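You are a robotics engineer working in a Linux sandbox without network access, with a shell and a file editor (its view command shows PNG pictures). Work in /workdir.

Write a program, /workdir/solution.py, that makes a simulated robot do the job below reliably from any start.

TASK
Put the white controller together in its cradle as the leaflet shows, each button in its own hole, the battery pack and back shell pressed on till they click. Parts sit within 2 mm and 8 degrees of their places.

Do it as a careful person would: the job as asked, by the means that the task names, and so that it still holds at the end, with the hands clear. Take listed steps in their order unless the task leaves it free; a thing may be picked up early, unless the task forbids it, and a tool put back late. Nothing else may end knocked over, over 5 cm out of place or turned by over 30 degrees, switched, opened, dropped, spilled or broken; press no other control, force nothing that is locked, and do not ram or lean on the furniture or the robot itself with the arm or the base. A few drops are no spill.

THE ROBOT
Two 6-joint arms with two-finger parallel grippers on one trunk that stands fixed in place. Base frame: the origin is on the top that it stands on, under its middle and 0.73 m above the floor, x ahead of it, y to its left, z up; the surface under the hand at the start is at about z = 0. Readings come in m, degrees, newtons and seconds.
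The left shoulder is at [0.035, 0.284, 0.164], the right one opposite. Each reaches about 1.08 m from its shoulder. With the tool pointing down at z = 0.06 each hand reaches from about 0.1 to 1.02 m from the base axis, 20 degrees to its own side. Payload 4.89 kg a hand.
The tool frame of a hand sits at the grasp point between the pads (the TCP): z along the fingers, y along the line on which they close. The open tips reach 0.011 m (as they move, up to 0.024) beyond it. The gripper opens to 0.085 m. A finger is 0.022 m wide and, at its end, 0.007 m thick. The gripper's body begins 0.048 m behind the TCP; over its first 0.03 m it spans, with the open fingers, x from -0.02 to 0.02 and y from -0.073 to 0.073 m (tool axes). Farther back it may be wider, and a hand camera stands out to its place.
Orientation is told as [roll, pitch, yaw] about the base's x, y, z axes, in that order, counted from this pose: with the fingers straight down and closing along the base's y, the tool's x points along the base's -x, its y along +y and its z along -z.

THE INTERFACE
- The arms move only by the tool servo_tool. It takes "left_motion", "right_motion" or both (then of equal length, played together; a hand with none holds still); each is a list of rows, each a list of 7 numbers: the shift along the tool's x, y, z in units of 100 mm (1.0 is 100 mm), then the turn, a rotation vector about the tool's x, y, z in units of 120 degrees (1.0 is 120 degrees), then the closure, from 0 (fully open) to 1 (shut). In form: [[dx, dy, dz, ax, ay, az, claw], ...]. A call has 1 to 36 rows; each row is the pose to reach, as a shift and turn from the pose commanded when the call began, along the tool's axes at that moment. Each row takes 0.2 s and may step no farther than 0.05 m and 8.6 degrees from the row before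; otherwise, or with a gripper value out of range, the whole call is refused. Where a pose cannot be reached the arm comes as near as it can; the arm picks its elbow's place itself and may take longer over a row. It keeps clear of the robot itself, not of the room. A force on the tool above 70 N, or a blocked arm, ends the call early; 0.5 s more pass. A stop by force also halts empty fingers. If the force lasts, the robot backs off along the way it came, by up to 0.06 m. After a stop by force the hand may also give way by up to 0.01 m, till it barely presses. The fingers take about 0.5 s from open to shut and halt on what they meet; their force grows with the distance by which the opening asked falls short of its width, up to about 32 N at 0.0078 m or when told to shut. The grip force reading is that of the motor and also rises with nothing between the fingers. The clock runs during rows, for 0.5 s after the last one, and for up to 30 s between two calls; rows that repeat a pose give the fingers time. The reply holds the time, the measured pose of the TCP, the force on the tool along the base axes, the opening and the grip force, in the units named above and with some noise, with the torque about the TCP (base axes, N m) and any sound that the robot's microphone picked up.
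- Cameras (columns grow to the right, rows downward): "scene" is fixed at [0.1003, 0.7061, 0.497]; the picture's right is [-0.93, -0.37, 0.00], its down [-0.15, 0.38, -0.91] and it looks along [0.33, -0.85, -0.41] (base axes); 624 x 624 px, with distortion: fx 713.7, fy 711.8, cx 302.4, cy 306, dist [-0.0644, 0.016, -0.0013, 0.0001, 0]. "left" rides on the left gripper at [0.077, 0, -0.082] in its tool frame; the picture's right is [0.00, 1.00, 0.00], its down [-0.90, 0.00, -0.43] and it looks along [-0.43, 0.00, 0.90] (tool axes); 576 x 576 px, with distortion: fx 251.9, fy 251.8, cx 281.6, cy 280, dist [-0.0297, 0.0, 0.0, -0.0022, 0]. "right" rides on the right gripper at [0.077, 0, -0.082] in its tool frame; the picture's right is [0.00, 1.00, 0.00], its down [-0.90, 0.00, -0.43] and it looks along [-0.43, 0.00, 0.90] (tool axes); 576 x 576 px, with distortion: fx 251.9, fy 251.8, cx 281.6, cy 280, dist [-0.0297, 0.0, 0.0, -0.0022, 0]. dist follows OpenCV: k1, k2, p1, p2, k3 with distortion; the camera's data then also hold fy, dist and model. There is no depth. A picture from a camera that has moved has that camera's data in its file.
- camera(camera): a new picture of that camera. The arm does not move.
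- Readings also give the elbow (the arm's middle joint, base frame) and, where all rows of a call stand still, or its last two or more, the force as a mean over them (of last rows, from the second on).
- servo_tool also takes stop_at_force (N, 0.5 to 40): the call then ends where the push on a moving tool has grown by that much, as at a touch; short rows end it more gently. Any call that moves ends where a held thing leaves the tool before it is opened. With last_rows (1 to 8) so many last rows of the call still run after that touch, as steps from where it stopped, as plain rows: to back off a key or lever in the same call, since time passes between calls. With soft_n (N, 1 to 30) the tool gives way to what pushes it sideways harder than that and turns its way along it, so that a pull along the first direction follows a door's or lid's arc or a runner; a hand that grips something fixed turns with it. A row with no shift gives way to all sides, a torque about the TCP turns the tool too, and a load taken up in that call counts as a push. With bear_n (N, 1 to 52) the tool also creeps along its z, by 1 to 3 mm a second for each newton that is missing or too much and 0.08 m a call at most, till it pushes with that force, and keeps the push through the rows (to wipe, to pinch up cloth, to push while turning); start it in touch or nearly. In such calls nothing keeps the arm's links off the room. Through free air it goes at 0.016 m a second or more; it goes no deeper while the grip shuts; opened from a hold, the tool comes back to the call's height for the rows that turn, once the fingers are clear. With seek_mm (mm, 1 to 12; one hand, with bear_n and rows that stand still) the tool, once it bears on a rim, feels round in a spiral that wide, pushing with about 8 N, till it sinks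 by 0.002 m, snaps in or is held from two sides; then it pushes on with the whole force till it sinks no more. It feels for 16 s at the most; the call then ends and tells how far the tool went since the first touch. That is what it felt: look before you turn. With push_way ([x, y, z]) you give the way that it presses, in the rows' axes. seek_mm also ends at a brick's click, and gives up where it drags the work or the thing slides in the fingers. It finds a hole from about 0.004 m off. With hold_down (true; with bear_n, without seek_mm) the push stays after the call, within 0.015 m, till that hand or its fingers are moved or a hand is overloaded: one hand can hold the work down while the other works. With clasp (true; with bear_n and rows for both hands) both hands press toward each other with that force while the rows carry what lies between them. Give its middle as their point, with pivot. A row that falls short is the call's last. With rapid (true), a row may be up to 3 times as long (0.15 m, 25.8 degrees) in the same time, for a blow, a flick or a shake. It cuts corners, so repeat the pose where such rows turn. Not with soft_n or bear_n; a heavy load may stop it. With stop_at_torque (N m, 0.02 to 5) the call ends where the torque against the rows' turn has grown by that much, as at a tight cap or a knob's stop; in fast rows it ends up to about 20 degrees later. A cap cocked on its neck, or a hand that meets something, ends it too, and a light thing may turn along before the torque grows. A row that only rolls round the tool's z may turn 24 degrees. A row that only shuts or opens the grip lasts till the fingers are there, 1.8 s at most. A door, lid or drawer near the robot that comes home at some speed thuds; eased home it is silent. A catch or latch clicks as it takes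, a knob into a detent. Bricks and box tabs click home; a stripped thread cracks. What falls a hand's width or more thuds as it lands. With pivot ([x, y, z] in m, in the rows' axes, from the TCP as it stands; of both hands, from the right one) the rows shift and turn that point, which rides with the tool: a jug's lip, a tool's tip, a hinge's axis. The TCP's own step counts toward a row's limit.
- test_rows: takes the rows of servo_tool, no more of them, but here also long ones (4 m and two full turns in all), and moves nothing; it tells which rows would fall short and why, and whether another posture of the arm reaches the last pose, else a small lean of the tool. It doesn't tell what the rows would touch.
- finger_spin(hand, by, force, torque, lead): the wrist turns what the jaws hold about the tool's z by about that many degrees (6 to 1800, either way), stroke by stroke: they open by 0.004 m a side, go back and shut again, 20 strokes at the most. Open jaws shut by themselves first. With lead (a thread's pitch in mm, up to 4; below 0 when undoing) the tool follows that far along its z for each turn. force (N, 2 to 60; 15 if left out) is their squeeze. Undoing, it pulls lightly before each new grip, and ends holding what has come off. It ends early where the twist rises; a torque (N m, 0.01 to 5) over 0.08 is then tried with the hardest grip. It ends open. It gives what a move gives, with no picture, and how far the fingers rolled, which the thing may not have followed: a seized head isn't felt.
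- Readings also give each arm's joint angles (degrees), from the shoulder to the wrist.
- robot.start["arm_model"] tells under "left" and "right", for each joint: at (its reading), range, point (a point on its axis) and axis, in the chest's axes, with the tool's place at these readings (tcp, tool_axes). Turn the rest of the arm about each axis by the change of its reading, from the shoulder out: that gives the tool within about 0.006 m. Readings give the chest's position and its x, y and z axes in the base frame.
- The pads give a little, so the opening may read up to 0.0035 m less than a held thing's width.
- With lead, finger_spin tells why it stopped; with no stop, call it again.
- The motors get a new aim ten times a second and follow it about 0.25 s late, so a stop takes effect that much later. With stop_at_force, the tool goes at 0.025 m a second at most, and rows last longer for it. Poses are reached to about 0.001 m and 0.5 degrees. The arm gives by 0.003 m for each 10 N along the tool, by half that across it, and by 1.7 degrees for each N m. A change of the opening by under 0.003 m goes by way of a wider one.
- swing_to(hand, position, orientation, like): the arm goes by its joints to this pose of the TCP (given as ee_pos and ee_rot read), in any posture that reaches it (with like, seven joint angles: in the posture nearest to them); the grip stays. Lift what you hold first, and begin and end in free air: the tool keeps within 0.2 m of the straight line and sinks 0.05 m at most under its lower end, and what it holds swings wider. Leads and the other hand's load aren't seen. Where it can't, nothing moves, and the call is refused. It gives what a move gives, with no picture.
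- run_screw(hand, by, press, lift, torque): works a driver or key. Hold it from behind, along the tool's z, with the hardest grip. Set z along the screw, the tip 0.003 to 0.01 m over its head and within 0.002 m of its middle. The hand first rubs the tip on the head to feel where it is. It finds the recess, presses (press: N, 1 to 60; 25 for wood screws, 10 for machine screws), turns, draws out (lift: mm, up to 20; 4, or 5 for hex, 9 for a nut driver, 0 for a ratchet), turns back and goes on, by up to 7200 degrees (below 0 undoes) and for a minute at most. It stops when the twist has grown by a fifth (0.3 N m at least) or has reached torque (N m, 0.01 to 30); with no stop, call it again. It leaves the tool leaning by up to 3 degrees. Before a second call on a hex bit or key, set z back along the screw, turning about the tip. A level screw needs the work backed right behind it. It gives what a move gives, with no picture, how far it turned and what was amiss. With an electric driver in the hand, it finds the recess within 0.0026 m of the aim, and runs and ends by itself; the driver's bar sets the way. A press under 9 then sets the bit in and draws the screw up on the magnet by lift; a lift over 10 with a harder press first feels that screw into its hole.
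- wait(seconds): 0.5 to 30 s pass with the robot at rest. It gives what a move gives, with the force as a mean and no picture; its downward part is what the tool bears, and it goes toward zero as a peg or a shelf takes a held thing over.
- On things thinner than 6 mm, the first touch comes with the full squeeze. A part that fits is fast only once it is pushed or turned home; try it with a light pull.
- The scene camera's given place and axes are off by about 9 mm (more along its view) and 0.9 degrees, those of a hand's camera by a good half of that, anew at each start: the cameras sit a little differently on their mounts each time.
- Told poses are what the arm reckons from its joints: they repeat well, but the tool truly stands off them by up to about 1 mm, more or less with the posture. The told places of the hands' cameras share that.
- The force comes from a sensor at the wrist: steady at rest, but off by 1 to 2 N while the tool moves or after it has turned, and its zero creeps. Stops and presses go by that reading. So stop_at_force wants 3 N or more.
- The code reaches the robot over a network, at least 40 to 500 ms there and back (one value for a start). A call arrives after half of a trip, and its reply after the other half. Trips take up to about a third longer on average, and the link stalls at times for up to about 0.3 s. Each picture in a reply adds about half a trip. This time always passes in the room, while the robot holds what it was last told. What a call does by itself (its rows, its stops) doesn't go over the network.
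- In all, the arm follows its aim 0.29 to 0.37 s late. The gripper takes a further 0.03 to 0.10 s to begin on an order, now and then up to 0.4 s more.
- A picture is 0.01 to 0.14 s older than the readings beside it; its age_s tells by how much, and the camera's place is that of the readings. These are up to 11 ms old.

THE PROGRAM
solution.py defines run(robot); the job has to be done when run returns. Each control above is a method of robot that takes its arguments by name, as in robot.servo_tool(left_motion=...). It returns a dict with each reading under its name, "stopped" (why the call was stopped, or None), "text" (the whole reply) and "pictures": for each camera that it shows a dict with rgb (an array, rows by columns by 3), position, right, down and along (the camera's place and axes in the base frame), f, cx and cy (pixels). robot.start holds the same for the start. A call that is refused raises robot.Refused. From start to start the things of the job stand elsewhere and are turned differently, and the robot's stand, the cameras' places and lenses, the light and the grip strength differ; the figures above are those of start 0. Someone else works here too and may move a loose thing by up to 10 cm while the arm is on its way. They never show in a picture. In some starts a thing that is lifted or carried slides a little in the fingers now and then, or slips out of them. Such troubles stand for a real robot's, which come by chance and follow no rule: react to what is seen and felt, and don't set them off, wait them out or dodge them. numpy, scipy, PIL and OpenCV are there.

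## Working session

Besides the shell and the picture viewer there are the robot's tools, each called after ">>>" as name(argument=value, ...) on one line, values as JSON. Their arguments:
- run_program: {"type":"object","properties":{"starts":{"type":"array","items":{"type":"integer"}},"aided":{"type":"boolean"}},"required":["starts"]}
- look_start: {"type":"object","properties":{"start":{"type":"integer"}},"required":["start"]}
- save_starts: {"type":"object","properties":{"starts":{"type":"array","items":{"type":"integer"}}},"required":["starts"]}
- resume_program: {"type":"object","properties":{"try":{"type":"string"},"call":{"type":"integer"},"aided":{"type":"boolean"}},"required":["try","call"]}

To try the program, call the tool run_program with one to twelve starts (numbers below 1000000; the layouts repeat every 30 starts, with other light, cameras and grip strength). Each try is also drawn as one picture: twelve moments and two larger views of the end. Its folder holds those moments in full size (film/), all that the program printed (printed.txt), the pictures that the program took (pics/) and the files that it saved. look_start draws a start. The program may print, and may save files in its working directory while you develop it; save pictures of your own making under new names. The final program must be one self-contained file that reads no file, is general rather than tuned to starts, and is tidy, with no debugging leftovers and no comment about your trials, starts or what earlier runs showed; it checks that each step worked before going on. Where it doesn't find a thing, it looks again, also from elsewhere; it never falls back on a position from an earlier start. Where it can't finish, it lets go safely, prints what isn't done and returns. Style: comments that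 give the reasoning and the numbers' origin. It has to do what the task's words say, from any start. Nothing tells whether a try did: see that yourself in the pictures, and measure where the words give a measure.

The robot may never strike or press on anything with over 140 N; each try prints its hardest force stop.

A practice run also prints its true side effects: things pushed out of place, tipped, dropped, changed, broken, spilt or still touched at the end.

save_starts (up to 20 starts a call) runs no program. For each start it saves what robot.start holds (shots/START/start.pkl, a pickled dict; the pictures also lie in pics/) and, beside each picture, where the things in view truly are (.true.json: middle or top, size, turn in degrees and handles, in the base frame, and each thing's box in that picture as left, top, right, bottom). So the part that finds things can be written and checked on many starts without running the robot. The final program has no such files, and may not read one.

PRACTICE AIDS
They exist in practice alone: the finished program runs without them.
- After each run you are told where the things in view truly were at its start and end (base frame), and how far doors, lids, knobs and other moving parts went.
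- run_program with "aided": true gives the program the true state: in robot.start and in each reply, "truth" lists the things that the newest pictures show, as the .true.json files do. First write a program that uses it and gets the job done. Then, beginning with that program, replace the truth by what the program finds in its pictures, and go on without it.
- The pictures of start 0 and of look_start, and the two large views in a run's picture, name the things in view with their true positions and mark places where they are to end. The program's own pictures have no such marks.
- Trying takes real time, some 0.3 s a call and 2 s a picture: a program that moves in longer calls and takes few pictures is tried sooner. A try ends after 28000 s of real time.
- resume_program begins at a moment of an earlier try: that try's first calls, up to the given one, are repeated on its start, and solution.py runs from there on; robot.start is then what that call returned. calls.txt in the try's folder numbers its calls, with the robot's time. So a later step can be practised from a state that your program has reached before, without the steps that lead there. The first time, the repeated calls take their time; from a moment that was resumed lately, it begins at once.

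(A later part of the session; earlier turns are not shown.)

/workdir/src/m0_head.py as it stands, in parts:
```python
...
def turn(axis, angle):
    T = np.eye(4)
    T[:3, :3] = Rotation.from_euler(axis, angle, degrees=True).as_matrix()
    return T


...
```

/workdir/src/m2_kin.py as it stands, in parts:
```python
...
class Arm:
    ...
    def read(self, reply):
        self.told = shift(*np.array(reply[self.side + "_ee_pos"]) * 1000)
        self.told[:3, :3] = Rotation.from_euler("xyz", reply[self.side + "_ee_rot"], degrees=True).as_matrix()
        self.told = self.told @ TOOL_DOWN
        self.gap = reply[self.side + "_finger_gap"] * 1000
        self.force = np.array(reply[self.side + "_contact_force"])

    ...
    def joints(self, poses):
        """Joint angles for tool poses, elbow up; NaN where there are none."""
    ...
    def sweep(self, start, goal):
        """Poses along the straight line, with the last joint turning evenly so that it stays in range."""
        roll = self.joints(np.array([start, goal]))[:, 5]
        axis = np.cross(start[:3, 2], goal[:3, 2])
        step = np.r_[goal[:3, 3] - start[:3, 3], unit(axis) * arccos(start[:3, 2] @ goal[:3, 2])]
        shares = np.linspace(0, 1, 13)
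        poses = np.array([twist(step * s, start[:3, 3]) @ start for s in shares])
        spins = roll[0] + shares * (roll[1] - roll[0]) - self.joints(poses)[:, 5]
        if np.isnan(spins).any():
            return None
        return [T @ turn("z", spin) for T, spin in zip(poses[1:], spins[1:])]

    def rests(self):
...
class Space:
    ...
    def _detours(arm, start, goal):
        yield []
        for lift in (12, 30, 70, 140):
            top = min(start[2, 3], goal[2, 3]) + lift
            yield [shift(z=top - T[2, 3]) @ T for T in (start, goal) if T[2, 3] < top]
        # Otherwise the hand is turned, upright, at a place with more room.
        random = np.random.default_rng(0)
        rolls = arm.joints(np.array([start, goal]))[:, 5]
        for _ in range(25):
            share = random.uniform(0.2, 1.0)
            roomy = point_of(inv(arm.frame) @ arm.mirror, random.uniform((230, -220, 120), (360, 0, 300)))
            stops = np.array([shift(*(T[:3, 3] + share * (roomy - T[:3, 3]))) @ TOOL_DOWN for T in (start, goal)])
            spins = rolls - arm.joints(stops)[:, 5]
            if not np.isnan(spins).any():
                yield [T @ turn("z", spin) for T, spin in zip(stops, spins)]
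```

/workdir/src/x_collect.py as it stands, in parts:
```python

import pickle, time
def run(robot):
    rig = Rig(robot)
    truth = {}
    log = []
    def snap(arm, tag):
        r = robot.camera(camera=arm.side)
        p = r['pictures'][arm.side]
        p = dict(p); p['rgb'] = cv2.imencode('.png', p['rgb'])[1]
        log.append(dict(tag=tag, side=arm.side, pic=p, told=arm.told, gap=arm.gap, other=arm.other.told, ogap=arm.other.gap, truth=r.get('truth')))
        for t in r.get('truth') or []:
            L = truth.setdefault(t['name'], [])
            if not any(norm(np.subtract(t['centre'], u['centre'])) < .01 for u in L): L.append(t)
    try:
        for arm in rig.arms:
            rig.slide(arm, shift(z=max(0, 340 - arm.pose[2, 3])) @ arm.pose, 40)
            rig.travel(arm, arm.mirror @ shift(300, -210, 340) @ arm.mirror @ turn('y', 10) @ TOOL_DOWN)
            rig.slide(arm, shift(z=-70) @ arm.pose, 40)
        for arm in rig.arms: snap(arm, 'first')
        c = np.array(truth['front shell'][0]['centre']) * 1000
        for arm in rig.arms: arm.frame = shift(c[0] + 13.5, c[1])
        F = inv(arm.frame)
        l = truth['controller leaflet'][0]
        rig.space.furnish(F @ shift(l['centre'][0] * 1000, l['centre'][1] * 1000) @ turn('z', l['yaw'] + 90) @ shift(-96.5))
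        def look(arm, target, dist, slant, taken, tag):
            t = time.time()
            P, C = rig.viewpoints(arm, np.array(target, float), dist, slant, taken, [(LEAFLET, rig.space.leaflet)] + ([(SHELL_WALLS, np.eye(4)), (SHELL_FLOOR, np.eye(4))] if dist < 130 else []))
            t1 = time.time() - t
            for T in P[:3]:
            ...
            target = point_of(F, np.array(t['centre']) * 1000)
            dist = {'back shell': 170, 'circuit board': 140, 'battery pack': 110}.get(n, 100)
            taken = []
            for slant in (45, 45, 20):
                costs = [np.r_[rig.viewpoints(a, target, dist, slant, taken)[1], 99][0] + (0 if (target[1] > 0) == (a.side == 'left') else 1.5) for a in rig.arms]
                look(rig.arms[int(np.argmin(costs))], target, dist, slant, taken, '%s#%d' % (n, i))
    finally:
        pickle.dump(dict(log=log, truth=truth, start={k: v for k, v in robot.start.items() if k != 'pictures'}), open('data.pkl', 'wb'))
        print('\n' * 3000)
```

```bash
cd /workdir/src; python - <<'E'
s=open('x_collect.py').read()
s=s.replace("c = np.array(truth['front shell'][0]['centre']) * 1000","c = np.array(truth['circuit board'][0]['centre']) * 1000").replace("c[0] + 13.5","c[0] - 117")
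open('x_collect.py','w').write(s)
E
cat m0_head.py m1_shapes.py m2_kin.py m3_move.py x_collect.py > ../solution.py
cd /tmp && python /workdir/dev/fake.py 0 | grep . ; for s in 2 3 10 12 18 11; do python /workdir/dev/fake.py $s | grep -E '!!|no view|sim|Error'; done
```

```text
< truncated: earlier output is in /tmp/bash_jobs.1000/5ae2239feb1d/stdout >
 view rumble motor#0
  !! no free way for the left arm
no view rumble motor#0
  !! no free way for the left arm
  !! no free way for the left arm
no view rumble motor#0
  !! no free way for the left arm
  !! no free way for the left arm
  !! no free way for the right arm
  !! no free way for the right arm
  !! no free way for the right arm
no view teal button#0
  !! no free way for the right arm
  !! no free way for the right arm
  !! no free way for the right arm
no view teal button#0
  !! no free way for the left arm
  !! no free way for the left arm
  !! no free way for the left arm
no view orange button#0
  !! no free way for the left arm
  !! no free way for the left arm
  !! no free way for the left arm
no view orange button#0
  !! no free way for the left arm
  !! no free way for the left arm
  !! no free way for the left arm
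no view orange button#0
  !! no free way for the left arm
  !! no free way for the left arm
  !! no free way for the left arm
no view cross pad#0
  !! no free way for the left arm
  !! no free way for the left arm
  !! no free way for the left arm
no view cross pad#0
  !! no free way for the left arm
  !! no free way for the left arm
  !! no free way for the left arm
no view cross pad#0
  !! no free way for the left arm
  !! no free way for the left arm
  !! no free way for the left arm
no view thumb stick#0
  !! no free way for the left arm
  !! no free way for the left arm
  !! no free way for the left arm
no view thumb stick#0
  !! no free way for the left arm
  !! no free way for the left arm
  !! no free way for the left arm
no view thumb stick#0
sim 130.2
  !! no free way for the left arm
  !! no free way for the left arm
  !! no free way for the left arm
  !! no free way for the left arm
no view thumb stick#1
  !! no free way for the left arm
  !! no free way for the left arm
  !! no free way for the left arm
no view thumb stick#1
  !! no free way for the left arm
  !! no free way for the left arm
  !! no free way for the left arm
no view orange button#0
  !! no free way for the left arm
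  !! no free way for the left arm
  !! no free way for the left arm
no view orange button#0
  !! no free way for the left arm
  !! no free way for the left arm
  !! no free way for the left arm
no view orange button#0
  !! no free way for the left arm
  !! no free way for the left arm
  !! no free way for the left arm
no view purple button#0
  !! no free way for the left arm
  !! no free way for the left arm
  !! no free way for the left arm
no view purple button#0
  !! no free way for the left arm
  !! no free way for the left arm
  !! no free way for the left arm
no view pink button#0
  !! no free way for the left arm
  !! no free way for the left arm
  !! no free way for the left arm
no view pink button#0
  !! no free way for the left arm
  !! no free way for the left arm
  !! no free way for the left arm
no view pink button#0
  !! no free way for the left arm
  !! no free way for the left arm
  !! no free way for the left arm
no view teal button#0
  !! no free way for the left arm
  !! no free way for the left arm
  !! no free way for the left arm
no view teal button#0
  !! no free way for the left arm
  !! no free way for the left arm
  !! no free way for the left arm
no view teal button#0
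  !! no free way for the left arm
  !! no free way for the left arm
  !! no free way for the left arm
no view thumb stick#0
  !! no free way for the left arm
  !! no free way for the left arm
  !! no free way for the left arm
no view thumb stick#0
  !! no free way for the left arm
  !! no free way for the left arm
  !! no free way for the left arm
no view thumb stick#0
  !! no free way for the left arm
  !! no free way for the left arm
  !! no free way for the left arm
no view cross pad#0
  !! no free way for the left arm
  !! no free way for the left arm
  !! no free way for the left arm
no view cross pad#0
  !! no free way for the left arm
  !! no free way for the left arm
no view cross pad#0
sim 139.39999999999995
Still running in the background as job /tmp/bash_jobs.1000/5ae2239feb1d (pid 1753).
```

```bash
kill -- -$(cat /tmp/bash_jobs.1000/5ae2239feb1d/pid); head -40 /tmp/bash_jobs.1000/5ae2239feb1d/stdout | cut -c1-90
```

```text
[10.56  0.92 86.52 87.43 90.   10.66] [10.6, 1.0, 0.0, 86.5, 87.5, 90.0, 10.6]
[-11.12  -0.47  88.25  87.8   90.1  -11.02] [-11.1, -0.5, 0.0, 88.3, 87.8, 90.1, -11.0]
survey left cost 0.6 plan 0.1 all 0.2 dist 250 [  0.     0.     0.   -18.8   -5.04 -19.46]
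survey left cost 0.5 plan 0.1 all 0.1 dist 250 [-0.    0.    0.   -8.29  2.22 -8.58]
survey left cost 0.5 plan 0.0 all 0.1 dist 250 [-0.   -0.   -0.    9.33 -9.33 13.19]
survey left cost 0.6 plan 0.0 all 0.1 dist 250 [  0.     0.    -0.    18.65 -18.65  26.38]
calib left cost 0.6 plan 0.0 all 0.1 dist 135 [ 0.   0.   0.   0.   0.  14.6]
calib left cost 2.0 plan 0.0 all 0.1 dist 135 [  0.     0.     0.    15.71 -58.62 136.3 ]
calib left cost 1.0 plan 0.0 all 0.1 dist 135 [  0.    -0.     0.    50.58  13.55 117.62]
calib left cost 1.9 plan 0.0 all 0.1 dist 135 [-0.  0. -0. -0. -0.  0.]
survey right cost 1.1 plan 0.0 all 0.1 dist 250 [ 0.  0. -0. -0. -0.  0.]
survey right cost 0.6 plan 0.0 all 0.1 dist 250 [-0.  0.  0. -0. -0. -0.]
survey right cost 0.6 plan 0.0 all 0.1 dist 250 [ 0.  0.  0. -0. -0.  0.]
survey right cost 0.6 plan 0.0 all 0.1 dist 250 [ 0. -0.  0. -0. -0.  0.]
calib right cost 0.4 plan 0.0 all 0.6 dist 135 [ 0. -0. -0.  0.  0. -0.]
calib right cost 2.0 plan 0.0 all 0.1 dist 135 [ 0.  0.  0. -0.  0. -0.]
calib right cost 1.2 plan 0.0 all 0.1 dist 135 [-0.  0.  0.  0. -0.  0.]
calib right cost 1.7 plan 0.0 all 0.1 dist 135 [ 0. -0.  0.  0. -0. -0.]
back shell#0 right cost 0.9 plan 0.0 all 0.1 dist 170 [-0. -0.  0.  0. -0. -0.]
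back shell#0 right cost 1.2 plan 0.0 all 0.1 dist 170 [-0. -0. -0. -0.  0. -0.]
back shell#0 right cost 0.9 plan 0.0 all 0.1 dist 170 [ 0. -0. -0.  0. -0. -0.]
shoulder key#1 right cost 1.7 plan 0.0 all 0.0 dist 100 [ 0. -0.  0.  0.  0.  0.]
shoulder key#1 right cost 2.5 plan 0.0 all 0.0 dist 125 [ 0.  0.  0. -0. -0. -0.]
shoulder key#1 right cost 1.5 plan 0.0 all 0.0 dist 100 [ 0.  0.  0. -0.  0.  0.]
battery pack#0 right cost 1.6 plan 0.0 all 0.0 dist 110 [-0.  0. -0.  0. -0. -0.]
  !! no free way for the left arm
  !! no free way for the left arm
battery pack#0 left cost 2.5 plan 0.0 all 1.6 dist 110 [-0.  0. -0.  0.  0.  0.]
  !! no free way for the right arm
  !! no free way for the right arm
  !! no free way for the right arm
no view battery pack#0
  !! no free way for the right arm
  !! no free way for the right arm
  !! no free way for the right arm
no view rumble motor#1
  !! no free way for the right arm
  !! no free way for the right arm
  !! no free way for the right arm
no view rumble motor#1
```

```bash
cd /workdir/src; python - <<'E'
s=open('m2_kin.py').read()
s=s.replace('''        spins = roll[0] + shares * (roll[1] - roll[0]) - self.joints(poses)[:, 5]
        if np.isnan(spins).any():
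            return None
        return [T @ turn("z", spin) for T, spin in zip(poses[1:], spins[1:])]
''','''        return self.rolled(poses, roll[0] + shares * (roll[1] - roll[0]))

    def rolled(self, poses, rolls):
        """The poses with the last joint at these angles; None if one is out of reach."""
        spins = (rolls - self.joints(poses)[:, 5]) * self.mirror[1, 1]
        return None if np.isnan(spins).any() else [T @ turn("z", spin) for T, spin in zip(poses, spins)]
''').replace("shares = np.linspace(0, 1, 13)","shares = np.arange(1, 13) / 12")
s=s.replace('''            spins = rolls - arm.joints(stops)[:, 5]
            if not np.isnan(spins).any():
                yield [T @ turn("z", spin) for T, spin in zip(stops, spins)]
''','''            yield arm.rolled(stops, rolls) or []
''')
open('m2_kin.py','w').write(s)
E
cat m0_head.py m1_shapes.py m2_kin.py m3_move.py x_collect.py > ../solution.py
cd /tmp && timeout 100 python -u /workdir/dev/fake.py 0 | grep . | cut -c1-100 | head -70
```

```text
[10.56  0.92 86.52 87.43 90.   10.66] [10.6, 1.0, 0.0, 86.5, 87.5, 90.0, 10.6]
[-11.12  -0.47  88.25  87.8   90.1  -11.02] [-11.1, -0.5, 0.0, 88.3, 87.8, 90.1, -11.0]
survey left cost 0.6 plan 0.1 all 0.2 dist 250 [0. 0. 0. 0. 0. 0.]
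survey left cost 0.5 plan 0.0 all 0.1 dist 250 [ 0.  0.  0.  0.  0. -0.]
survey left cost 0.5 plan 0.0 all 0.1 dist 250 [-0. -0.  0.  0. -0. -0.]
survey left cost 0.6 plan 0.0 all 0.1 dist 250 [-0.  0.  0.  0. -0. -0.]
calib left cost 0.6 plan 0.0 all 0.1 dist 135 [ 0.  0. -0. -0. -0.  0.]
calib left cost 2.0 plan 0.0 all 0.1 dist 135 [-0.  0. -0. -0. -0.  0.]
calib left cost 2.0 plan 0.0 all 0.1 dist 135 [-0. -0.  0.  0.  0. -0.]
calib left cost 3.0 plan 0.0 all 0.1 dist 135 [0. 0. 0. 0. 0. 0.]
survey right cost 1.1 plan 0.0 all 0.1 dist 250 [ 0.  0. -0. -0. -0.  0.]
survey right cost 0.6 plan 0.0 all 0.1 dist 250 [-0.  0.  0. -0. -0. -0.]
survey right cost 0.6 plan 0.0 all 0.1 dist 250 [ 0.  0.  0. -0. -0.  0.]
survey right cost 0.6 plan 0.0 all 0.1 dist 250 [ 0. -0.  0. -0. -0.  0.]
calib right cost 0.4 plan 0.0 all 0.1 dist 135 [ 0. -0. -0.  0.  0. -0.]
calib right cost 2.0 plan 0.0 all 0.1 dist 135 [ 0.  0.  0. -0.  0. -0.]
calib right cost 1.2 plan 0.0 all 0.1 dist 135 [-0.  0.  0.  0. -0.  0.]
calib right cost 1.7 plan 0.0 all 0.1 dist 135 [ 0. -0.  0.  0. -0. -0.]
back shell#0 right cost 0.9 plan 0.0 all 0.1 dist 170 [-0. -0.  0.  0. -0. -0.]
back shell#0 right cost 1.2 plan 0.0 all 0.1 dist 170 [-0. -0. -0. -0.  0. -0.]
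back shell#0 right cost 0.9 plan 0.0 all 0.1 dist 170 [ 0. -0. -0.  0. -0. -0.]
shoulder key#1 right cost 1.7 plan 0.0 all 0.0 dist 100 [ 0. -0.  0.  0.  0.  0.]
shoulder key#1 right cost 2.5 plan 0.0 all 0.0 dist 125 [ 0.  0.  0. -0. -0. -0.]
shoulder key#1 right cost 1.5 plan 0.0 all 0.0 dist 100 [ 0.  0.  0. -0.  0.  0.]
battery pack#0 right cost 1.6 plan 0.0 all 0.0 dist 110 [-0.  0. -0.  0. -0. -0.]
battery pack#0 left cost 2.5 plan 0.0 all 0.1 dist 110 [ 0.  0. -0.  0. -0. -0.]
battery pack#0 right cost 3.1 plan 0.0 all 0.1 dist 110 [-0. -0. -0. -0.  0. -0.]
rumble motor#1 right cost 0.3 plan 0.0 all 0.0 dist 100 [ 0. -0.  0.  0. -0.  0.]
rumble motor#1 right cost 2.7 plan 0.0 all 0.0 dist 100 [-0.  0.  0.  0. -0. -0.]
rumble motor#1 right cost 1.9 plan 0.0 all 0.0 dist 100 [ 0. -0.  0. -0.  0.  0.]
circuit board#0 right cost 0.5 plan 0.0 all 0.0 dist 140 [ 0. -0.  0.  0. -0. -0.]
circuit board#0 right cost 1.2 plan 0.0 all 0.0 dist 140 [ 0.  0.  0. -0. -0. -0.]
circuit board#0 right cost 2.0 plan 0.0 all 0.0 dist 175 [ 0. -0.  0. -0.  0.  0.]
pink button#0 left cost 1.9 plan 0.0 all 0.0 dist 100 [ 0. -0. -0.  0. -0. -0.]
pink button#0 left cost 2.4 plan 0.0 all 0.0 dist 125 [ 0.  0.  0.  0. -0. -0.]
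pink button#0 left cost 4.0 plan 0.0 all 0.1 dist 100 [ 0. -0. -0.  0. -0.  0.]
shoulder key#0 left cost 1.2 plan 0.0 all 0.0 dist 100 [-0. -0. -0.  0.  0.  0.]
shoulder key#0 left cost 2.3 plan 0.0 all 0.0 dist 125 [ 0.  0.  0. -0.  0. -0.]
shoulder key#0 right cost 1.9 plan 0.0 all 0.1 dist 100 [-0.  0. -0.  0. -0. -0.]
cross pad#0 left cost 1.9 plan 0.0 all 0.1 dist 100 [ 0. -0. -0.  0. -0. -0.]
cross pad#0 left cost 2.6 plan 0.0 all 0.1 dist 100 [ 0. -0. -0. -0. -0. -0.]
cross pad#0 left cost 5.0 plan 0.0 all 0.1 dist 100 [ 0. -0. -0. -0.  0.  0.]
thumb stick#0 left cost 1.1 plan 0.0 all 0.0 dist 100 [ 0.  0. -0. -0. -0.  0.]
thumb stick#0 left cost 2.6 plan 0.0 all 0.0 dist 100 [-0. -0.  0. -0. -0.  0.]
thumb stick#0 left cost 2.9 plan 0.0 all 0.0 dist 100 [-0.  0.  0. -0. -0. -0.]
thumb stick#1 left cost 0.8 plan 0.0 all 0.0 dist 100 [-0.  0.  0.  0.  0.  0.]
thumb stick#1 left cost 1.6 plan 0.0 all 0.0 dist 100 [-0. -0.  0. -0. -0. -0.]
thumb stick#1 left cost 1.5 plan 0.0 all 0.0 dist 100 [ 0.  0. -0.  0. -0. -0.]
teal button#0 left cost 0.4 plan 0.0 all 0.0 dist 100 [ 0. -0. -0.  0.  0.  0.]
teal button#0 left cost 1.2 plan 0.0 all 0.0 dist 100 [ 0.  0. -0.  0.  0. -0.]
teal button#0 left cost 2.7 plan 0.0 all 0.1 dist 100 [-0.  0.  0. -0. -0. -0.]
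purple button#0 left cost 0.4 plan 0.0 all 0.0 dist 100 [ 0.  0.  0. -0. -0.  0.]
purple button#0 left cost 1.4 plan 0.0 all 0.0 dist 100 [-0. -0. -0. -0.  0. -0.]
purple button#0 left cost 3.0 plan 0.0 all 0.0 dist 100 [ 0.  0. -0.  0.  0.  0.]
rumble motor#0 left cost 0.3 plan 0.0 all 0.0 dist 100 [-0.  0.  0. -0.  0.  0.]
rumble motor#0 left cost 1.5 plan 0.0 all 0.0 dist 100 [ 0. -0.  0.  0.  0.  0.]
rumble motor#0 left cost 2.5 plan 0.0 all 0.1 dist 100 [-0.  0.  0. -0. -0. -0.]
orange button#0 left cost 1.1 plan 0.0 all 0.0 dist 100 [-0. -0.  0.  0.  0. -0.]
orange button#0 left cost 2.6 plan 0.0 all 0.0 dist 100 [ 0. -0. -0.  0.  0.  0.]
orange button#0 left cost 4.6 plan 0.0 all 0.1 dist 100 [-0.  0.  0. -0. -0. -0.]
sim 200.29999999999995
```

```bash
cd /tmp; for s in 2 3 10 12 18 11 1 4; do timeout 60 python -u /workdir/dev/fake.py $s | grep -E '!!|no view|sim|Error' | head -5; done
```

```text
sim 220.29999999999984
sim 221.69999999999993
sim 180.0
sim 218.5
sim 210.19999999999993
sim 222.49999999999994
sim 218.99999999999994
sim 251.09999999999997
```

>>> run_program(starts=[2,12,18], aided=true)

```text
start 2: the program crashed; ended at 14 s after 8 calls; force stops 0; side effects: none; picture: runs/006_start2/film.png
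truly, at the start (base frame, m): orange button middle [0.201, 0.281, 0.009], turned 91.0 degrees; teal button middle [0.346, 0.316, 0.009], turned -41.0 degrees; purple button middle [0.325, 0.246, 0.023], turned -26.0 degrees; pink button middle [0.46, 0.225, 0.023], turned 88.0 degrees; thumb stick middle [0.176, 0.053, 0.014], turned 147.0 degrees; thumb stick middle [0.257, 0.4, 0.011], turned -170.0 degrees; cross pad middle [0.507, 0.148, 0.014], turned 79.0 degrees; rumble motor middle [0.353, 0.106, 0.023], turned 99.0 degrees; rumble motor middle [0.222, 0.219, 0.023], turned -166.0 degrees; shoulder key middle [0.231, -0.246, 0.02], turned 106.0 degrees; shoulder key middle [0.251, -0.018, 0.02], turned -32.0 degrees; circuit board middle [0.447, -0.015, 0.029], turned -90.0 degrees; battery pack middle [0.209, -0.132, 0.016], turned 105.0 degrees; back shell middle [0.455, -0.23, 0.026], turned -85.0 degrees; controller leaflet middle [0.633, -0.066, 0.133], turned -90.0 degrees; front shell middle [0.316, -0.015, 0.041], turned -90.0 degrees
truly, at the end (base frame, m): orange button middle [0.201, 0.281, 0.009], turned 91.0 degrees; teal button middle [0.346, 0.316, 0.009], turned -41.0 degrees; purple button middle [0.325, 0.246, 0.023], turned -26.0 degrees; pink button middle [0.46, 0.225, 0.023], turned 88.0 degrees; thumb stick middle [0.176, 0.053, 0.014], turned 147.0 degrees; thumb stick middle [0.257, 0.4, 0.011], turned -170.0 degrees; cross pad middle [0.507, 0.148, 0.014], turned 79.0 degrees; rumble motor middle [0.353, 0.106, 0.023], turned 99.0 degrees; rumble motor middle [0.222, 0.219, 0.023], turned -166.0 degrees; shoulder key middle [0.231, -0.246, 0.02], turned 106.0 degrees; shoulder key middle [0.251, -0.018, 0.02], turned -32.0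 degrees; circuit board middle [0.447, -0.015, 0.029], turned -90.0 degrees; battery pack middle [0.209, -0.132, 0.016], turned 105.0 degrees; back shell middle [0.455, -0.23, 0.026], turned -85.0 degrees; front shell middle [0.316, -0.015, 0.041], turned -90.0 degrees; green work board middle [0.355, -0.015, 0.019], turned -90.0 degrees












































































































































































































































































































































































































































































































































































































































































































































































































































































































































































































































































































































































































































































































































































































































































































































































































































































































































































































































































































































































































































































































































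










































Traceback (most recent call last):
  File "solution.py", line 720, in run
    l = truth['controller leaflet'][0]
        ~~~~~^^^^^^^^^^^^^^^^^^^^^^
KeyError: 'controller leaflet'

start 12: the program crashed; ended at 10 s after 8 calls; force stops 0; side effects: none; picture: runs/006_start12/film.png
truly, at the start (base frame, m): orange button middle [0.221, 0.23, 0.023], turned 144.0 degrees; teal button middle [0.103, 0.185, 0.009], turned 143.0 degrees; purple button middle [0.413, -0.018, 0.006], turned -83.0 degrees; pink button middle [0.19, -0.133, 0.023], turned 134.0 degrees; thumb stick middle [0.266, 0.294, 0.028], turned 165.0 degrees; thumb stick middle [0.33, 0.09, 0.028], turned -23.0 degrees; cross pad middle [0.165, 0.257, 0.023], turned 69.0 degrees; rumble motor middle [0.423, 0.13, 0.009], turned -179.0 degrees; rumble motor middle [0.305, -0.13, 0.023], turned -45.0 degrees; shoulder key middle [0.393, -0.204, 0.02], turned 143.0 degrees; shoulder key middle [0.132, 0.02, 0.02], turned -13.0 degrees; circuit board middle [0.347, -0.015, 0.029], turned -90.0 degrees; battery pack middle [0.199, -0.312, 0.019], turned -95.0 degrees; back shell middle [0.316, -0.309, 0.026], turned -7.0 degrees; controller leaflet middle [0.53, -0.015, 0.133], turned -90.0 degrees; green work board middle [0.255, -0.015, 0.019], turned -90.0 degrees
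truly, at the end (base frame, m): orange button middle [0.221, 0.23, 0.023], turned 144.0 degrees; teal button middle [0.103, 0.185, 0.009], turned 143.0 degrees; purple button middle [0.413, -0.018, 0.006], turned -83.0 degrees; pink button middle [0.19, -0.133, 0.023], turned 134.0 degrees; thumb stick middle [0.266, 0.294, 0.028], turned 165.0 degrees; thumb stick middle [0.33, 0.09, 0.028], turned -23.0 degrees; cross pad middle [0.165, 0.257, 0.023], turned 69.0 degrees; rumble motor middle [0.423, 0.13, 0.009], turned -179.0 degrees; rumble motor middle [0.305, -0.13, 0.023], turned -45.0 degrees; shoulder key middle [0.393, -0.204, 0.02], turned 143.0 degrees; shoulder key middle [0.132, 0.02, 0.02], turned -13.0 degrees; circuit board middle [0.347, -0.015, 0.029], turned -90.0 degrees; battery pack middle [0.199, -0.312, 0.019], turned -95.0 degrees; back shell middle [0.316, -0.309, 0.026], turned -7.0 degrees; front shell middle [0.216, -0.015, 0.041], turned -90.0 degrees; green work board middle [0.255, -0.015, 0.019], turned -90.0 degrees


















































































































































































































































































































































































































































































































































































































































































































































































































































































































































































































































































































































































































































































































































































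




































































































































































































































































































































































































































































































































































































































































































































































































Traceback (most recent call last):
  File "solution.py", line 720, in run
    l = truth['controller leaflet'][0]
        ~~~~~^^^^^^^^^^^^^^^^^^^^^^
KeyError: 'controller leaflet'

start 18: the program crashed; ended at 12 s after 8 calls; force stops 0; side effects: none; picture: runs/006_start18/film.png
truly, at the start (base frame, m): orange button middle [0.24, 0.137, 0.023], turned 66.0 degrees; teal button middle [0.333, 0.166, 0.023], turned 128.0 degrees; purple button middle [0.128, 0.138, 0.009], turned -169.0 degrees; pink button middle [0.375, 0.14, 0.023], turned 26.0 degrees; thumb stick middle [0.358, 0.298, 0.028], turned -81.0 degrees; thumb stick middle [0.148, 0.123, 0.011], turned 1.0 degrees; cross pad middle [0.265, 0.366, 0.014], turned 143.0 degrees; rumble motor middle [0.442, -0.116, 0.023], turned -58.0 degrees; rumble motor middle [0.183, -0.023, 0.023], turned 6.0 degrees; shoulder key middle [0.155, -0.102, 0.004], turned 90.0 degrees; shoulder key middle [0.421, -0.226, 0.02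], turned -148.0 degrees; circuit board middle [0.397, 0.035, 0.029], turned -90.0 degrees; battery pack middle [0.169, -0.166, 0.019], turned -17.0 degrees; back shell middle [0.319, -0.129, 0.026], turned -7.0 degrees; controller leaflet middle [0.564, 0.138, 0.133], turned -91.0 degrees; green work board middle [0.305, 0.035, 0.019], turned -90.0 degrees
truly, at the end (base frame, m): orange button middle [0.24, 0.137, 0.023], turned 66.0 degrees; teal button middle [0.333, 0.166, 0.023], turned 128.0 degrees; purple button middle [0.128, 0.138, 0.009], turned -169.0 degrees; pink button middle [0.375, 0.14, 0.023], turned 26.0 degrees; thumb stick middle [0.358, 0.298, 0.028], turned -81.0 degrees; thumb stick middle [0.148, 0.123, 0.011], turned 1.0 degrees; cross pad middle [0.265, 0.366, 0.014], turned 143.0 degrees; rumble motor middle [0.442, -0.116, 0.023], turned -58.0 degrees; rumble motor middle [0.183, -0.023, 0.023], turned 6.0 degrees; shoulder key middle [0.155, -0.102, 0.004], turned 90.0 degrees; shoulder key middle [0.421, -0.226, 0.02], turned -148.0 degrees; circuit board middle [0.397, 0.035, 0.029], turned -90.0 degrees; battery pack middle [0.169, -0.166, 0.019], turned -17.0 degrees; back shell middle [0.319, -0.129, 0.026], turned -7.0 degrees; front shell middle [0.266, 0.035, 0.041], turned -90.0 degrees; green work board middle [0.305, 0.035, 0.019], turned -90.0 degrees












































































































































































































































































































































































































































































































































































































































































































































































































































































































































































































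










































































































































































































































































































































































































































































































































































































































































































































































































































































































































































































































































































































































Traceback (most recent call last):
  File "solution.py", line 720, in run
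    l = truth['controller leaflet'][0]
        ~~~~~^^^^^^^^^^^^^^^^^^^^^^
KeyError: 'controller leaflet'
```

```bash
cd /workdir/runs; ls; for d in 00[678]*; do grep -E '!!|no view|Error' $d/printed.txt; done; grep . 006*/printed.txt | head -60
```

```text
002_start0
003_start9
004_start9
005_start9
006_start12
006_start18
006_start2
KeyError: 'controller leaflet'
KeyError: 'controller leaflet'
KeyError: 'controller leaflet'
006_start12/printed.txt:Traceback (most recent call last):
006_start12/printed.txt:  File "<frozen runpy>", line 203, in _run_module_as_main
006_start12/printed.txt:  File "<frozen runpy>", line 88, in _run_code
006_start12/printed.txt:    got = runpy.run_path("solution.py")["run"](Robot())
006_start12/printed.txt:  File "solution.py", line 720, in run
006_start12/printed.txt:    l = truth['controller leaflet'][0]
006_start12/printed.txt:        ~~~~~^^^^^^^^^^^^^^^^^^^^^^
006_start12/printed.txt:KeyError: 'controller leaflet'
006_start18/printed.txt:Traceback (most recent call last):
006_start18/printed.txt:  File "<frozen runpy>", line 203, in _run_module_as_main
006_start18/printed.txt:  File "<frozen runpy>", line 88, in _run_code
006_start18/printed.txt:    got = runpy.run_path("solution.py")["run"](Robot())
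006_start18/printed.txt:  File "solution.py", line 720, in run
006_start18/printed.txt:    l = truth['controller leaflet'][0]
006_start18/printed.txt:        ~~~~~^^^^^^^^^^^^^^^^^^^^^^
006_start18/printed.txt:KeyError: 'controller leaflet'
006_start2/printed.txt:Traceback (most recent call last):
006_start2/printed.txt:  File "<frozen runpy>", line 203, in _run_module_as_main
006_start2/printed.txt:  File "<frozen runpy>", line 88, in _run_code
006_start2/printed.txt:    got = runpy.run_path("solution.py")["run"](Robot())
006_start2/printed.txt:  File "solution.py", line 720, in run
006_start2/printed.txt:    l = truth['controller leaflet'][0]
006_start2/printed.txt:        ~~~~~^^^^^^^^^^^^^^^^^^^^^^
006_start2/printed.txt:KeyError: 'controller leaflet'
```

```bash
cd /workdir/src; python - <<'E'
s=open('x_collect.py').read()
s=s.replace("        print('\\n' * 3000)\n","")
s=s.replace("import pickle, time\n","import pickle, time, builtins\ndef print(*a):\n    with open('log.txt', 'a') as f: builtins.print(time.strftime('%H:%M:%S'), *a, file=f)\n")
s=s.replace("    log = []\n","    log = []\n    for t in robot.start.get('truth', []): truth.setdefault(t['name'], []).append(t)\n")
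open('x_collect.py','w').write(s)
E
cat m0_head.py m1_shapes.py m2_kin.py m3_move.py x_collect.py > ../solution.py; cd /workdir; for s in $(seq 0 19); do echo -n "$s:$(cat shots/$s/pics/*.true.json | grep -o leaflet | wc -l) "; done
```

```text
0:3 1:3 2:3 3:3 4:3 5:3 6:3 7:0 8:3 9:3 10:3 11:3 12:3 13:3 14:3 15:3 16:3 17:3 18:3 19:3 
```

>>> run_program(starts=[2,12,18], aided=true)

```text
start 2: the program ran to its end; ended at 314 s after 136 calls; force stops 0; side effects: none; picture: runs/007_start2/film.png
truly, at the start (base frame, m): orange button middle [0.201, 0.281, 0.009], turned 91.0 degrees; teal button middle [0.346, 0.316, 0.009], turned -41.0 degrees; purple button middle [0.325, 0.246, 0.023], turned -26.0 degrees; pink button middle [0.46, 0.225, 0.023], turned 88.0 degrees; thumb stick middle [0.176, 0.053, 0.014], turned 147.0 degrees; thumb stick middle [0.257, 0.4, 0.011], turned -170.0 degrees; cross pad middle [0.507, 0.148, 0.014], turned 79.0 degrees; rumble motor middle [0.353, 0.106, 0.023], turned 99.0 degrees; rumble motor middle [0.222, 0.219, 0.023], turned -166.0 degrees; shoulder key middle [0.231, -0.246, 0.02], turned 106.0 degrees; shoulder key middle [0.251, -0.018, 0.02], turned -32.0 degrees; circuit board middle [0.447, -0.015, 0.029], turned -90.0 degrees; battery pack middle [0.209, -0.132, 0.016], turned 105.0 degrees; back shell middle [0.455, -0.23, 0.026], turned -85.0 degrees; controller leaflet middle [0.633, -0.066, 0.133], turned -90.0 degrees; front shell middle [0.316, -0.015, 0.041], turned -90.0 degrees
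truly, at the end (base frame, m): orange button middle [0.201, 0.281, 0.009], turned 91.0 degrees; teal button middle [0.346, 0.316, 0.009], turned -41.0 degrees; purple button middle [0.325, 0.246, 0.023], turned -26.0 degrees; pink button middle [0.46, 0.225, 0.023], turned 88.0 degrees; thumb stick middle [0.176, 0.053, 0.014], turned 147.0 degrees; thumb stick middle [0.257, 0.4, 0.011], turned -170.0 degrees; cross pad middle [0.507, 0.148, 0.014], turned 79.0 degrees; rumble motor middle [0.353, 0.106, 0.023], turned 99.0 degrees; rumble motor middle [0.222, 0.219, 0.023], turned -166.0 degrees; shoulder key middle [0.327, -0.263, 0.02], turned 138.0 degrees; shoulder key middle [0.251, -0.018, 0.02], turned -32.0 degrees; circuit board middle [0.447, -0.015, 0.029], turned -90.0 degrees; battery pack middle [0.209, -0.132, 0.016], turned 105.0 degrees; back shell middle [0.455, -0.23, 0.026], turned -85.0 degrees; front shell middle [0.316, -0.015, 0.041], turned -90.0 degrees; green work board middle [0.355, -0.015, 0.019], turned -90.0 degrees

start 12: the program ran to its end; ended at 255 s after 139 calls; force stops 0; side effects: none; picture: runs/007_start12/film.png
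truly, at the start (base frame, m): orange button middle [0.221, 0.23, 0.023], turned 144.0 degrees; teal button middle [0.103, 0.185, 0.009], turned 143.0 degrees; purple button middle [0.413, -0.018, 0.006], turned -83.0 degrees; pink button middle [0.19, -0.133, 0.023], turned 134.0 degrees; thumb stick middle [0.266, 0.294, 0.028], turned 165.0 degrees; thumb stick middle [0.33, 0.09, 0.028], turned -23.0 degrees; cross pad middle [0.165, 0.257, 0.023], turned 69.0 degrees; rumble motor middle [0.423, 0.13, 0.009], turned -179.0 degrees; rumble motor middle [0.305, -0.13, 0.023], turned -45.0 degrees; shoulder key middle [0.393, -0.204, 0.02], turned 143.0 degrees; shoulder key middle [0.132, 0.02, 0.02], turned -13.0 degrees; circuit board middle [0.347, -0.015, 0.029], turned -90.0 degrees; battery pack middle [0.199, -0.312, 0.019], turned -95.0 degrees; back shell middle [0.316, -0.309, 0.026], turned -7.0 degrees; controller leaflet middle [0.53, -0.015, 0.133], turned -90.0 degrees; green work board middle [0.255, -0.015, 0.019], turned -90.0 degrees
truly, at the end (base frame, m): orange button middle [0.221, 0.23, 0.023], turned 144.0 degrees; teal button middle [0.103, 0.185, 0.009], turned 143.0 degrees; purple button middle [0.413, -0.018, 0.006], turned -83.0 degrees; thumb stick middle [0.266, 0.294, 0.028], turned 165.0 degrees; thumb stick middle [0.33, 0.09, 0.028], turned -23.0 degrees; cross pad middle [0.165, 0.257, 0.023], turned 69.0 degrees; rumble motor middle [0.423, 0.13, 0.009], turned -179.0 degrees; rumble motor middle [0.305, -0.13, 0.023], turned -45.0 degrees; shoulder key middle [0.132, 0.02, 0.02], turned -13.0 degrees; circuit board middle [0.347, -0.015, 0.029], turned -90.0 degrees; battery pack middle [0.199, -0.312, 0.019], turned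 -95.0 degrees; back shell middle [0.316, -0.309, 0.026], turned -7.0 degrees; green work board middle [0.255, -0.015, 0.019], turned -90.0 degrees; front shell middle [0.216, -0.015, 0.041], turned -90.0 degrees; controller leaflet middle [0.53, -0.015, 0.133], turned -90.0 degrees

start 18: the program ran to its end; ended at 275 s after 132 calls; force stops 0; side effects: none; picture: runs/007_start18/film.png
truly, at the start (base frame, m): orange button middle [0.24, 0.137, 0.023], turned 66.0 degrees; teal button middle [0.333, 0.166, 0.023], turned 128.0 degrees; purple button middle [0.128, 0.138, 0.009], turned -169.0 degrees; pink button middle [0.375, 0.14, 0.023], turned 26.0 degrees; thumb stick middle [0.358, 0.298, 0.028], turned -81.0 degrees; thumb stick middle [0.148, 0.123, 0.011], turned 1.0 degrees; cross pad middle [0.265, 0.366, 0.014], turned 143.0 degrees; rumble motor middle [0.442, -0.116, 0.023], turned -58.0 degrees; rumble motor middle [0.183, -0.023, 0.023], turned 6.0 degrees; shoulder key middle [0.155, -0.102, 0.004], turned 90.0 degrees; shoulder key middle [0.421, -0.226, 0.02], turned -148.0 degrees; circuit board middle [0.397, 0.035, 0.029], turned -90.0 degrees; battery pack middle [0.169, -0.166, 0.019], turned -17.0 degrees; back shell middle [0.319, -0.129, 0.026], turned -7.0 degrees; controller leaflet middle [0.564, 0.138, 0.133], turned -91.0 degrees; green work board middle [0.305, 0.035, 0.019], turned -90.0 degrees
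truly, at the end (base frame, m): orange button middle [0.24, 0.137, 0.023], turned 66.0 degrees; teal button middle [0.333, 0.166, 0.023], turned 128.0 degrees; purple button middle [0.128, 0.138, 0.009], turned -169.0 degrees; pink button middle [0.375, 0.14, 0.023], turned 26.0 degrees; thumb stick middle [0.358, 0.298, 0.028], turned -81.0 degrees; thumb stick middle [0.148, 0.123, 0.011], turned 1.0 degrees; cross pad middle [0.265, 0.366, 0.014], turned 143.0 degrees; rumble motor middle [0.442, -0.116, 0.023], turned -58.0 degrees; rumble motor middle [0.183, -0.023, 0.023], turned 6.0 degrees; shoulder key middle [0.155, -0.102, 0.004], turned 90.0 degrees; shoulder key middle [0.421, -0.226, 0.02], turned -148.0 degrees; circuit board middle [0.397, 0.035, 0.029], turned -90.0 degrees; battery pack middle [0.169, -0.166, 0.019], turned -17.0 degrees; back shell middle [0.319, -0.129, 0.026], turned -7.0 degrees; front shell middle [0.266, 0.035, 0.041], turned -90.0 degrees; green work board middle [0.305, 0.035, 0.019], turned -90.0 degrees
```

```bash
cd /workdir/runs; for d in 007*; do head -1 $d/log.txt; tail -1 $d/log.txt; grep -E '!!|no view|Error' $d/log.txt; done; head -40 007_start2/log.txt
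```

```text
22:56:52 survey left cost 0.6 plan 0.1 all 5.7 dist 250 [-0.11  0.46 -0.06  0.03 -0.1  -0.1 ]
23:02:58 thumb stick#0 right cost 1.6 plan 0.0 all 10.0 dist 100 [ 1.16  0.14 -0.83 -0.21 -0.08 -0.04]
22:58:56   !! the right arm ended 7 mm short (None)
23:01:45   !! the left arm ended 32 mm short (None)
23:01:47   !! the left arm ended 36 mm short (None)
23:01:51   !! the left arm ended 19 mm short (None)
23:01:51 no view teal button#0
23:01:52   !! the left arm ended 134 mm short (None)
23:01:54   !! the left arm ended 131 mm short (None)
23:01:56   !! the left arm ended 131 mm short (None)
23:01:56 no view orange button#0
23:01:57   !! the left arm ended 134 mm short (None)
23:01:59   !! the left arm ended 131 mm short (None)
23:02:00   !! the left arm ended 131 mm short (None)
23:02:00 no view orange button#0
23:02:01   !! the left arm ended 124 mm short (None)
23:02:02   !! the left arm ended 111 mm short (None)
22:56:53 survey left cost 0.4 plan 0.1 all 4.4 dist 250 [ 0.05  0.    0.2  -0.2   0.   -0.14]
23:03:12 cross pad#0 right cost 2.7 plan 0.0 all 9.8 dist 100 [0.31 0.29 0.08 0.   0.   0.  ]
22:56:56 survey left cost 0.5 plan 0.1 all 5.1 dist 250 [ 0.35 -0.6  -0.    0.2   0.2   0.24]
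23:03:51 no view thumb stick#1
23:02:16   !! the left arm ended 212 mm short (None)
23:03:35   !! the left arm ended 9 mm short (None)
23:03:41   !! the left arm ended 560 mm short (None)
23:03:44   !! the left arm ended 560 mm short (None)
23:03:46   !! the left arm ended 560 mm short (None)
23:03:46 no view thumb stick#1
23:03:48   !! the left arm ended 59 mm short (None)
23:03:51   !! the left arm ended 85 mm short (None)
23:03:51 no view thumb stick#1
22:56:56 survey left cost 0.5 plan 0.1 all 5.1 dist 250 [ 0.35 -0.6  -0.    0.2   0.2   0.24]
22:57:02 survey left cost 0.6 plan 0.0 all 6.3 dist 250 [ 0.16  0.01 -0.7  -0.26 -0.17 -0.3 ]
22:57:07 survey left cost 0.5 plan 0.0 all 4.6 dist 250 [ 0.25  0.65 -0.5  -0.07  0.07  0.4 ]
22:57:13 survey left cost 0.6 plan 0.0 all 6.2 dist 250 [-0.62 -0.42 -0.4   0.21  0.07 -0.06]
22:57:18 calib left cost 0.4 plan 0.0 all 4.4 dist 135 [ 0.26  0.16 -0.25  0.21 -0.07 -0.08]
22:57:24 calib left cost 2.0 plan 0.0 all 6.3 dist 135 [-0.08  0.29  0.1  -0.13 -0.04  0.16]
22:57:30 calib left cost 1.2 plan 0.0 all 5.8 dist 135 [ 0.1   0.46  0.51 -0.24 -0.12 -0.02]
22:57:39 calib left cost 1.7 plan 0.0 all 8.9 dist 135 [-0.02 -0.4  -0.09  0.18  0.1  -0.18]
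22:57:43 survey right cost 0.4 plan 0.0 all 4.3 dist 250 [ 0.15  0.3   0.1   0.1   0.2  -0.28]
22:57:48 survey right cost 0.6 plan 0.0 all 5.5 dist 250 [ 0.46  0.29  0.8   0.21 -0.37  0.2 ]
22:57:53 survey right cost 0.6 plan 0.0 all 4.4 dist 250 [ 0.41  0.19 -1.5  -0.31  0.06  0.1 ]
22:58:04 survey right cost 0.6 plan 0.0 all 11.6 dist 250 [ 0.6   0.48  0.3   0.18  0.12 -0.18]
22:58:10 calib right cost 0.4 plan 0.0 all 5.5 dist 135 [-0.69 -1.04 -0.25 -0.22  0.01 -0.04]
22:58:15 calib right cost 2.0 plan 0.0 all 5.6 dist 135 [ 0.22  0.42  0.1  -0.06 -0.06  0.06]
22:58:22 calib right cost 1.2 plan 0.0 all 6.8 dist 135 [ 0.29 -0.2   0.31  0.18 -0.11  0.12]
22:58:27 calib right cost 1.7 plan 0.0 all 5.2 dist 135 [-0.24 -0.2  -0.09 -0.25  0.24  0.08]
22:58:33 shoulder key#0 right cost 1.5 plan 0.0 all 6.0 dist 100 [-0.14  0.71 -0.92  0.21 -0.12 -0.28]
22:58:44 shoulder key#0 left cost 2.2 plan 0.0 all 10.7 dist 100 [ 1.14  0.11 -0.42  0.03 -0.21  0.24]
22:58:55 shoulder key#0 right cost 2.8 plan 0.0 all 10.8 dist 100 [-0.8  -1.13  0.48 -0.2   0.08  0.04]
22:59:00 back shell#0 right cost 0.7 plan 0.0 all 5.2 dist 170 [ 0.3   0.4   0.1  -0.31  0.14 -0.12]
22:59:07 back shell#0 right cost 1.2 plan 0.0 all 7.0 dist 170 [-0.1  -0.7   0.    0.31 -0.17  0.02]
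22:59:13 back shell#0 right cost 0.8 plan 0.0 all 5.8 dist 170 [ 0.01  0.3   0.57 -0.04 -0.08  0.25]
22:59:21 battery pack#0 right cost 0.9 plan 0.0 all 7.7 dist 110 [-0.08  0.1   0.27  0.24  0.1  -0.02]
22:59:27 battery pack#0 right cost 1.2 plan 0.0 all 6.4 dist 110 [ 0.9   0.32 -0.23 -0.03 -0.1  -0.1 ]
22:59:35 battery pack#0 right cost 1.7 plan 0.0 all 7.9 dist 110 [-0.3   0.11  0.2  -0.1   0.27 -0.08]
22:59:40 shoulder key#1 right cost 1.2 plan 0.0 all 4.6 dist 100 [ 0.22  0.29 -0.62 -0.1  -0.03  0.  ]
22:59:47 shoulder key#1 right cost 2.4 plan 0.0 all 7.3 dist 125 [-0.23 -0.07  0.45 -0.   -0.31  0.06]
23:00:01 shoulder key#1 left cost 1.2 plan 0.0 all 13.8 dist 100 [-0.02 -0.04  0.37  0.08  0.26  0.02]
23:00:11 circuit board#0 right cost 0.8 plan 0.0 all 10.0 dist 140 [-1.05 -0.57 -0.97 -0.21  0.16 -0.08]
23:00:17 circuit board#0 right cost 1.2 plan 0.0 all 6.1 dist 140 [ 0.77  0.09  0.54 -0.1  -0.35 -0.04]
23:00:24 circuit board#0 right cost 1.9 plan 0.0 all 6.3 dist 175 [ 0.46  0.42 -0.33  0.31 -0.01 -0.05]
23:00:29 thumb stick#0 left cost 1.7 plan 0.0 all 5.2 dist 100 [ 0.73 -0.1   0.98 -0.16 -0.4   0.28]
23:00:37 thumb stick#0 left cost 2.4 plan 0.0 all 8.3 dist 125 [ 0.2  -0.28  0.25 -0.1   0.32 -0.07]
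23:00:48 thumb stick#0 left cost 4.4 plan 0.0 all 11.0 dist 100 [ 0.29  0.59 -0.02 -0.13  0.01 -0.04]
23:00:54 rumble motor#0 left cost 0.6 plan 0.0 all 5.6 dist 100 [-0.31 -0.62  0.21 -0.    0.    0.1 ]
23:01:00 rumble motor#0 left cost 1.4 plan 0.0 all 5.8 dist 100 [-0.78 -0.11  0.51 -0.01 -0.19 -0.18]
23:01:06 rumble motor#0 left cost 1.6 plan 0.0 all 6.7 dist 100 [ 0.96 -0.04 -0.03 -0.01  0.14 -0.06]
23:01:11 cross pad#0 left cost 1.5 plan 0.0 all 5.0 dist 100 [-0.9   0.43  0.18 -0.   -0.08 -0.16]
23:01:18 cross pad#0 left cost 2.5 plan 0.0 all 6.1 dist 125 [0.72 0.1  0.15 0.16 0.   0.22]
23:01:26 cross pad#0 left cost 2.7 plan 0.0 all 8.3 dist 125 [-0.38 -0.27 -0.71 -0.22 -0.04  0.04]
```

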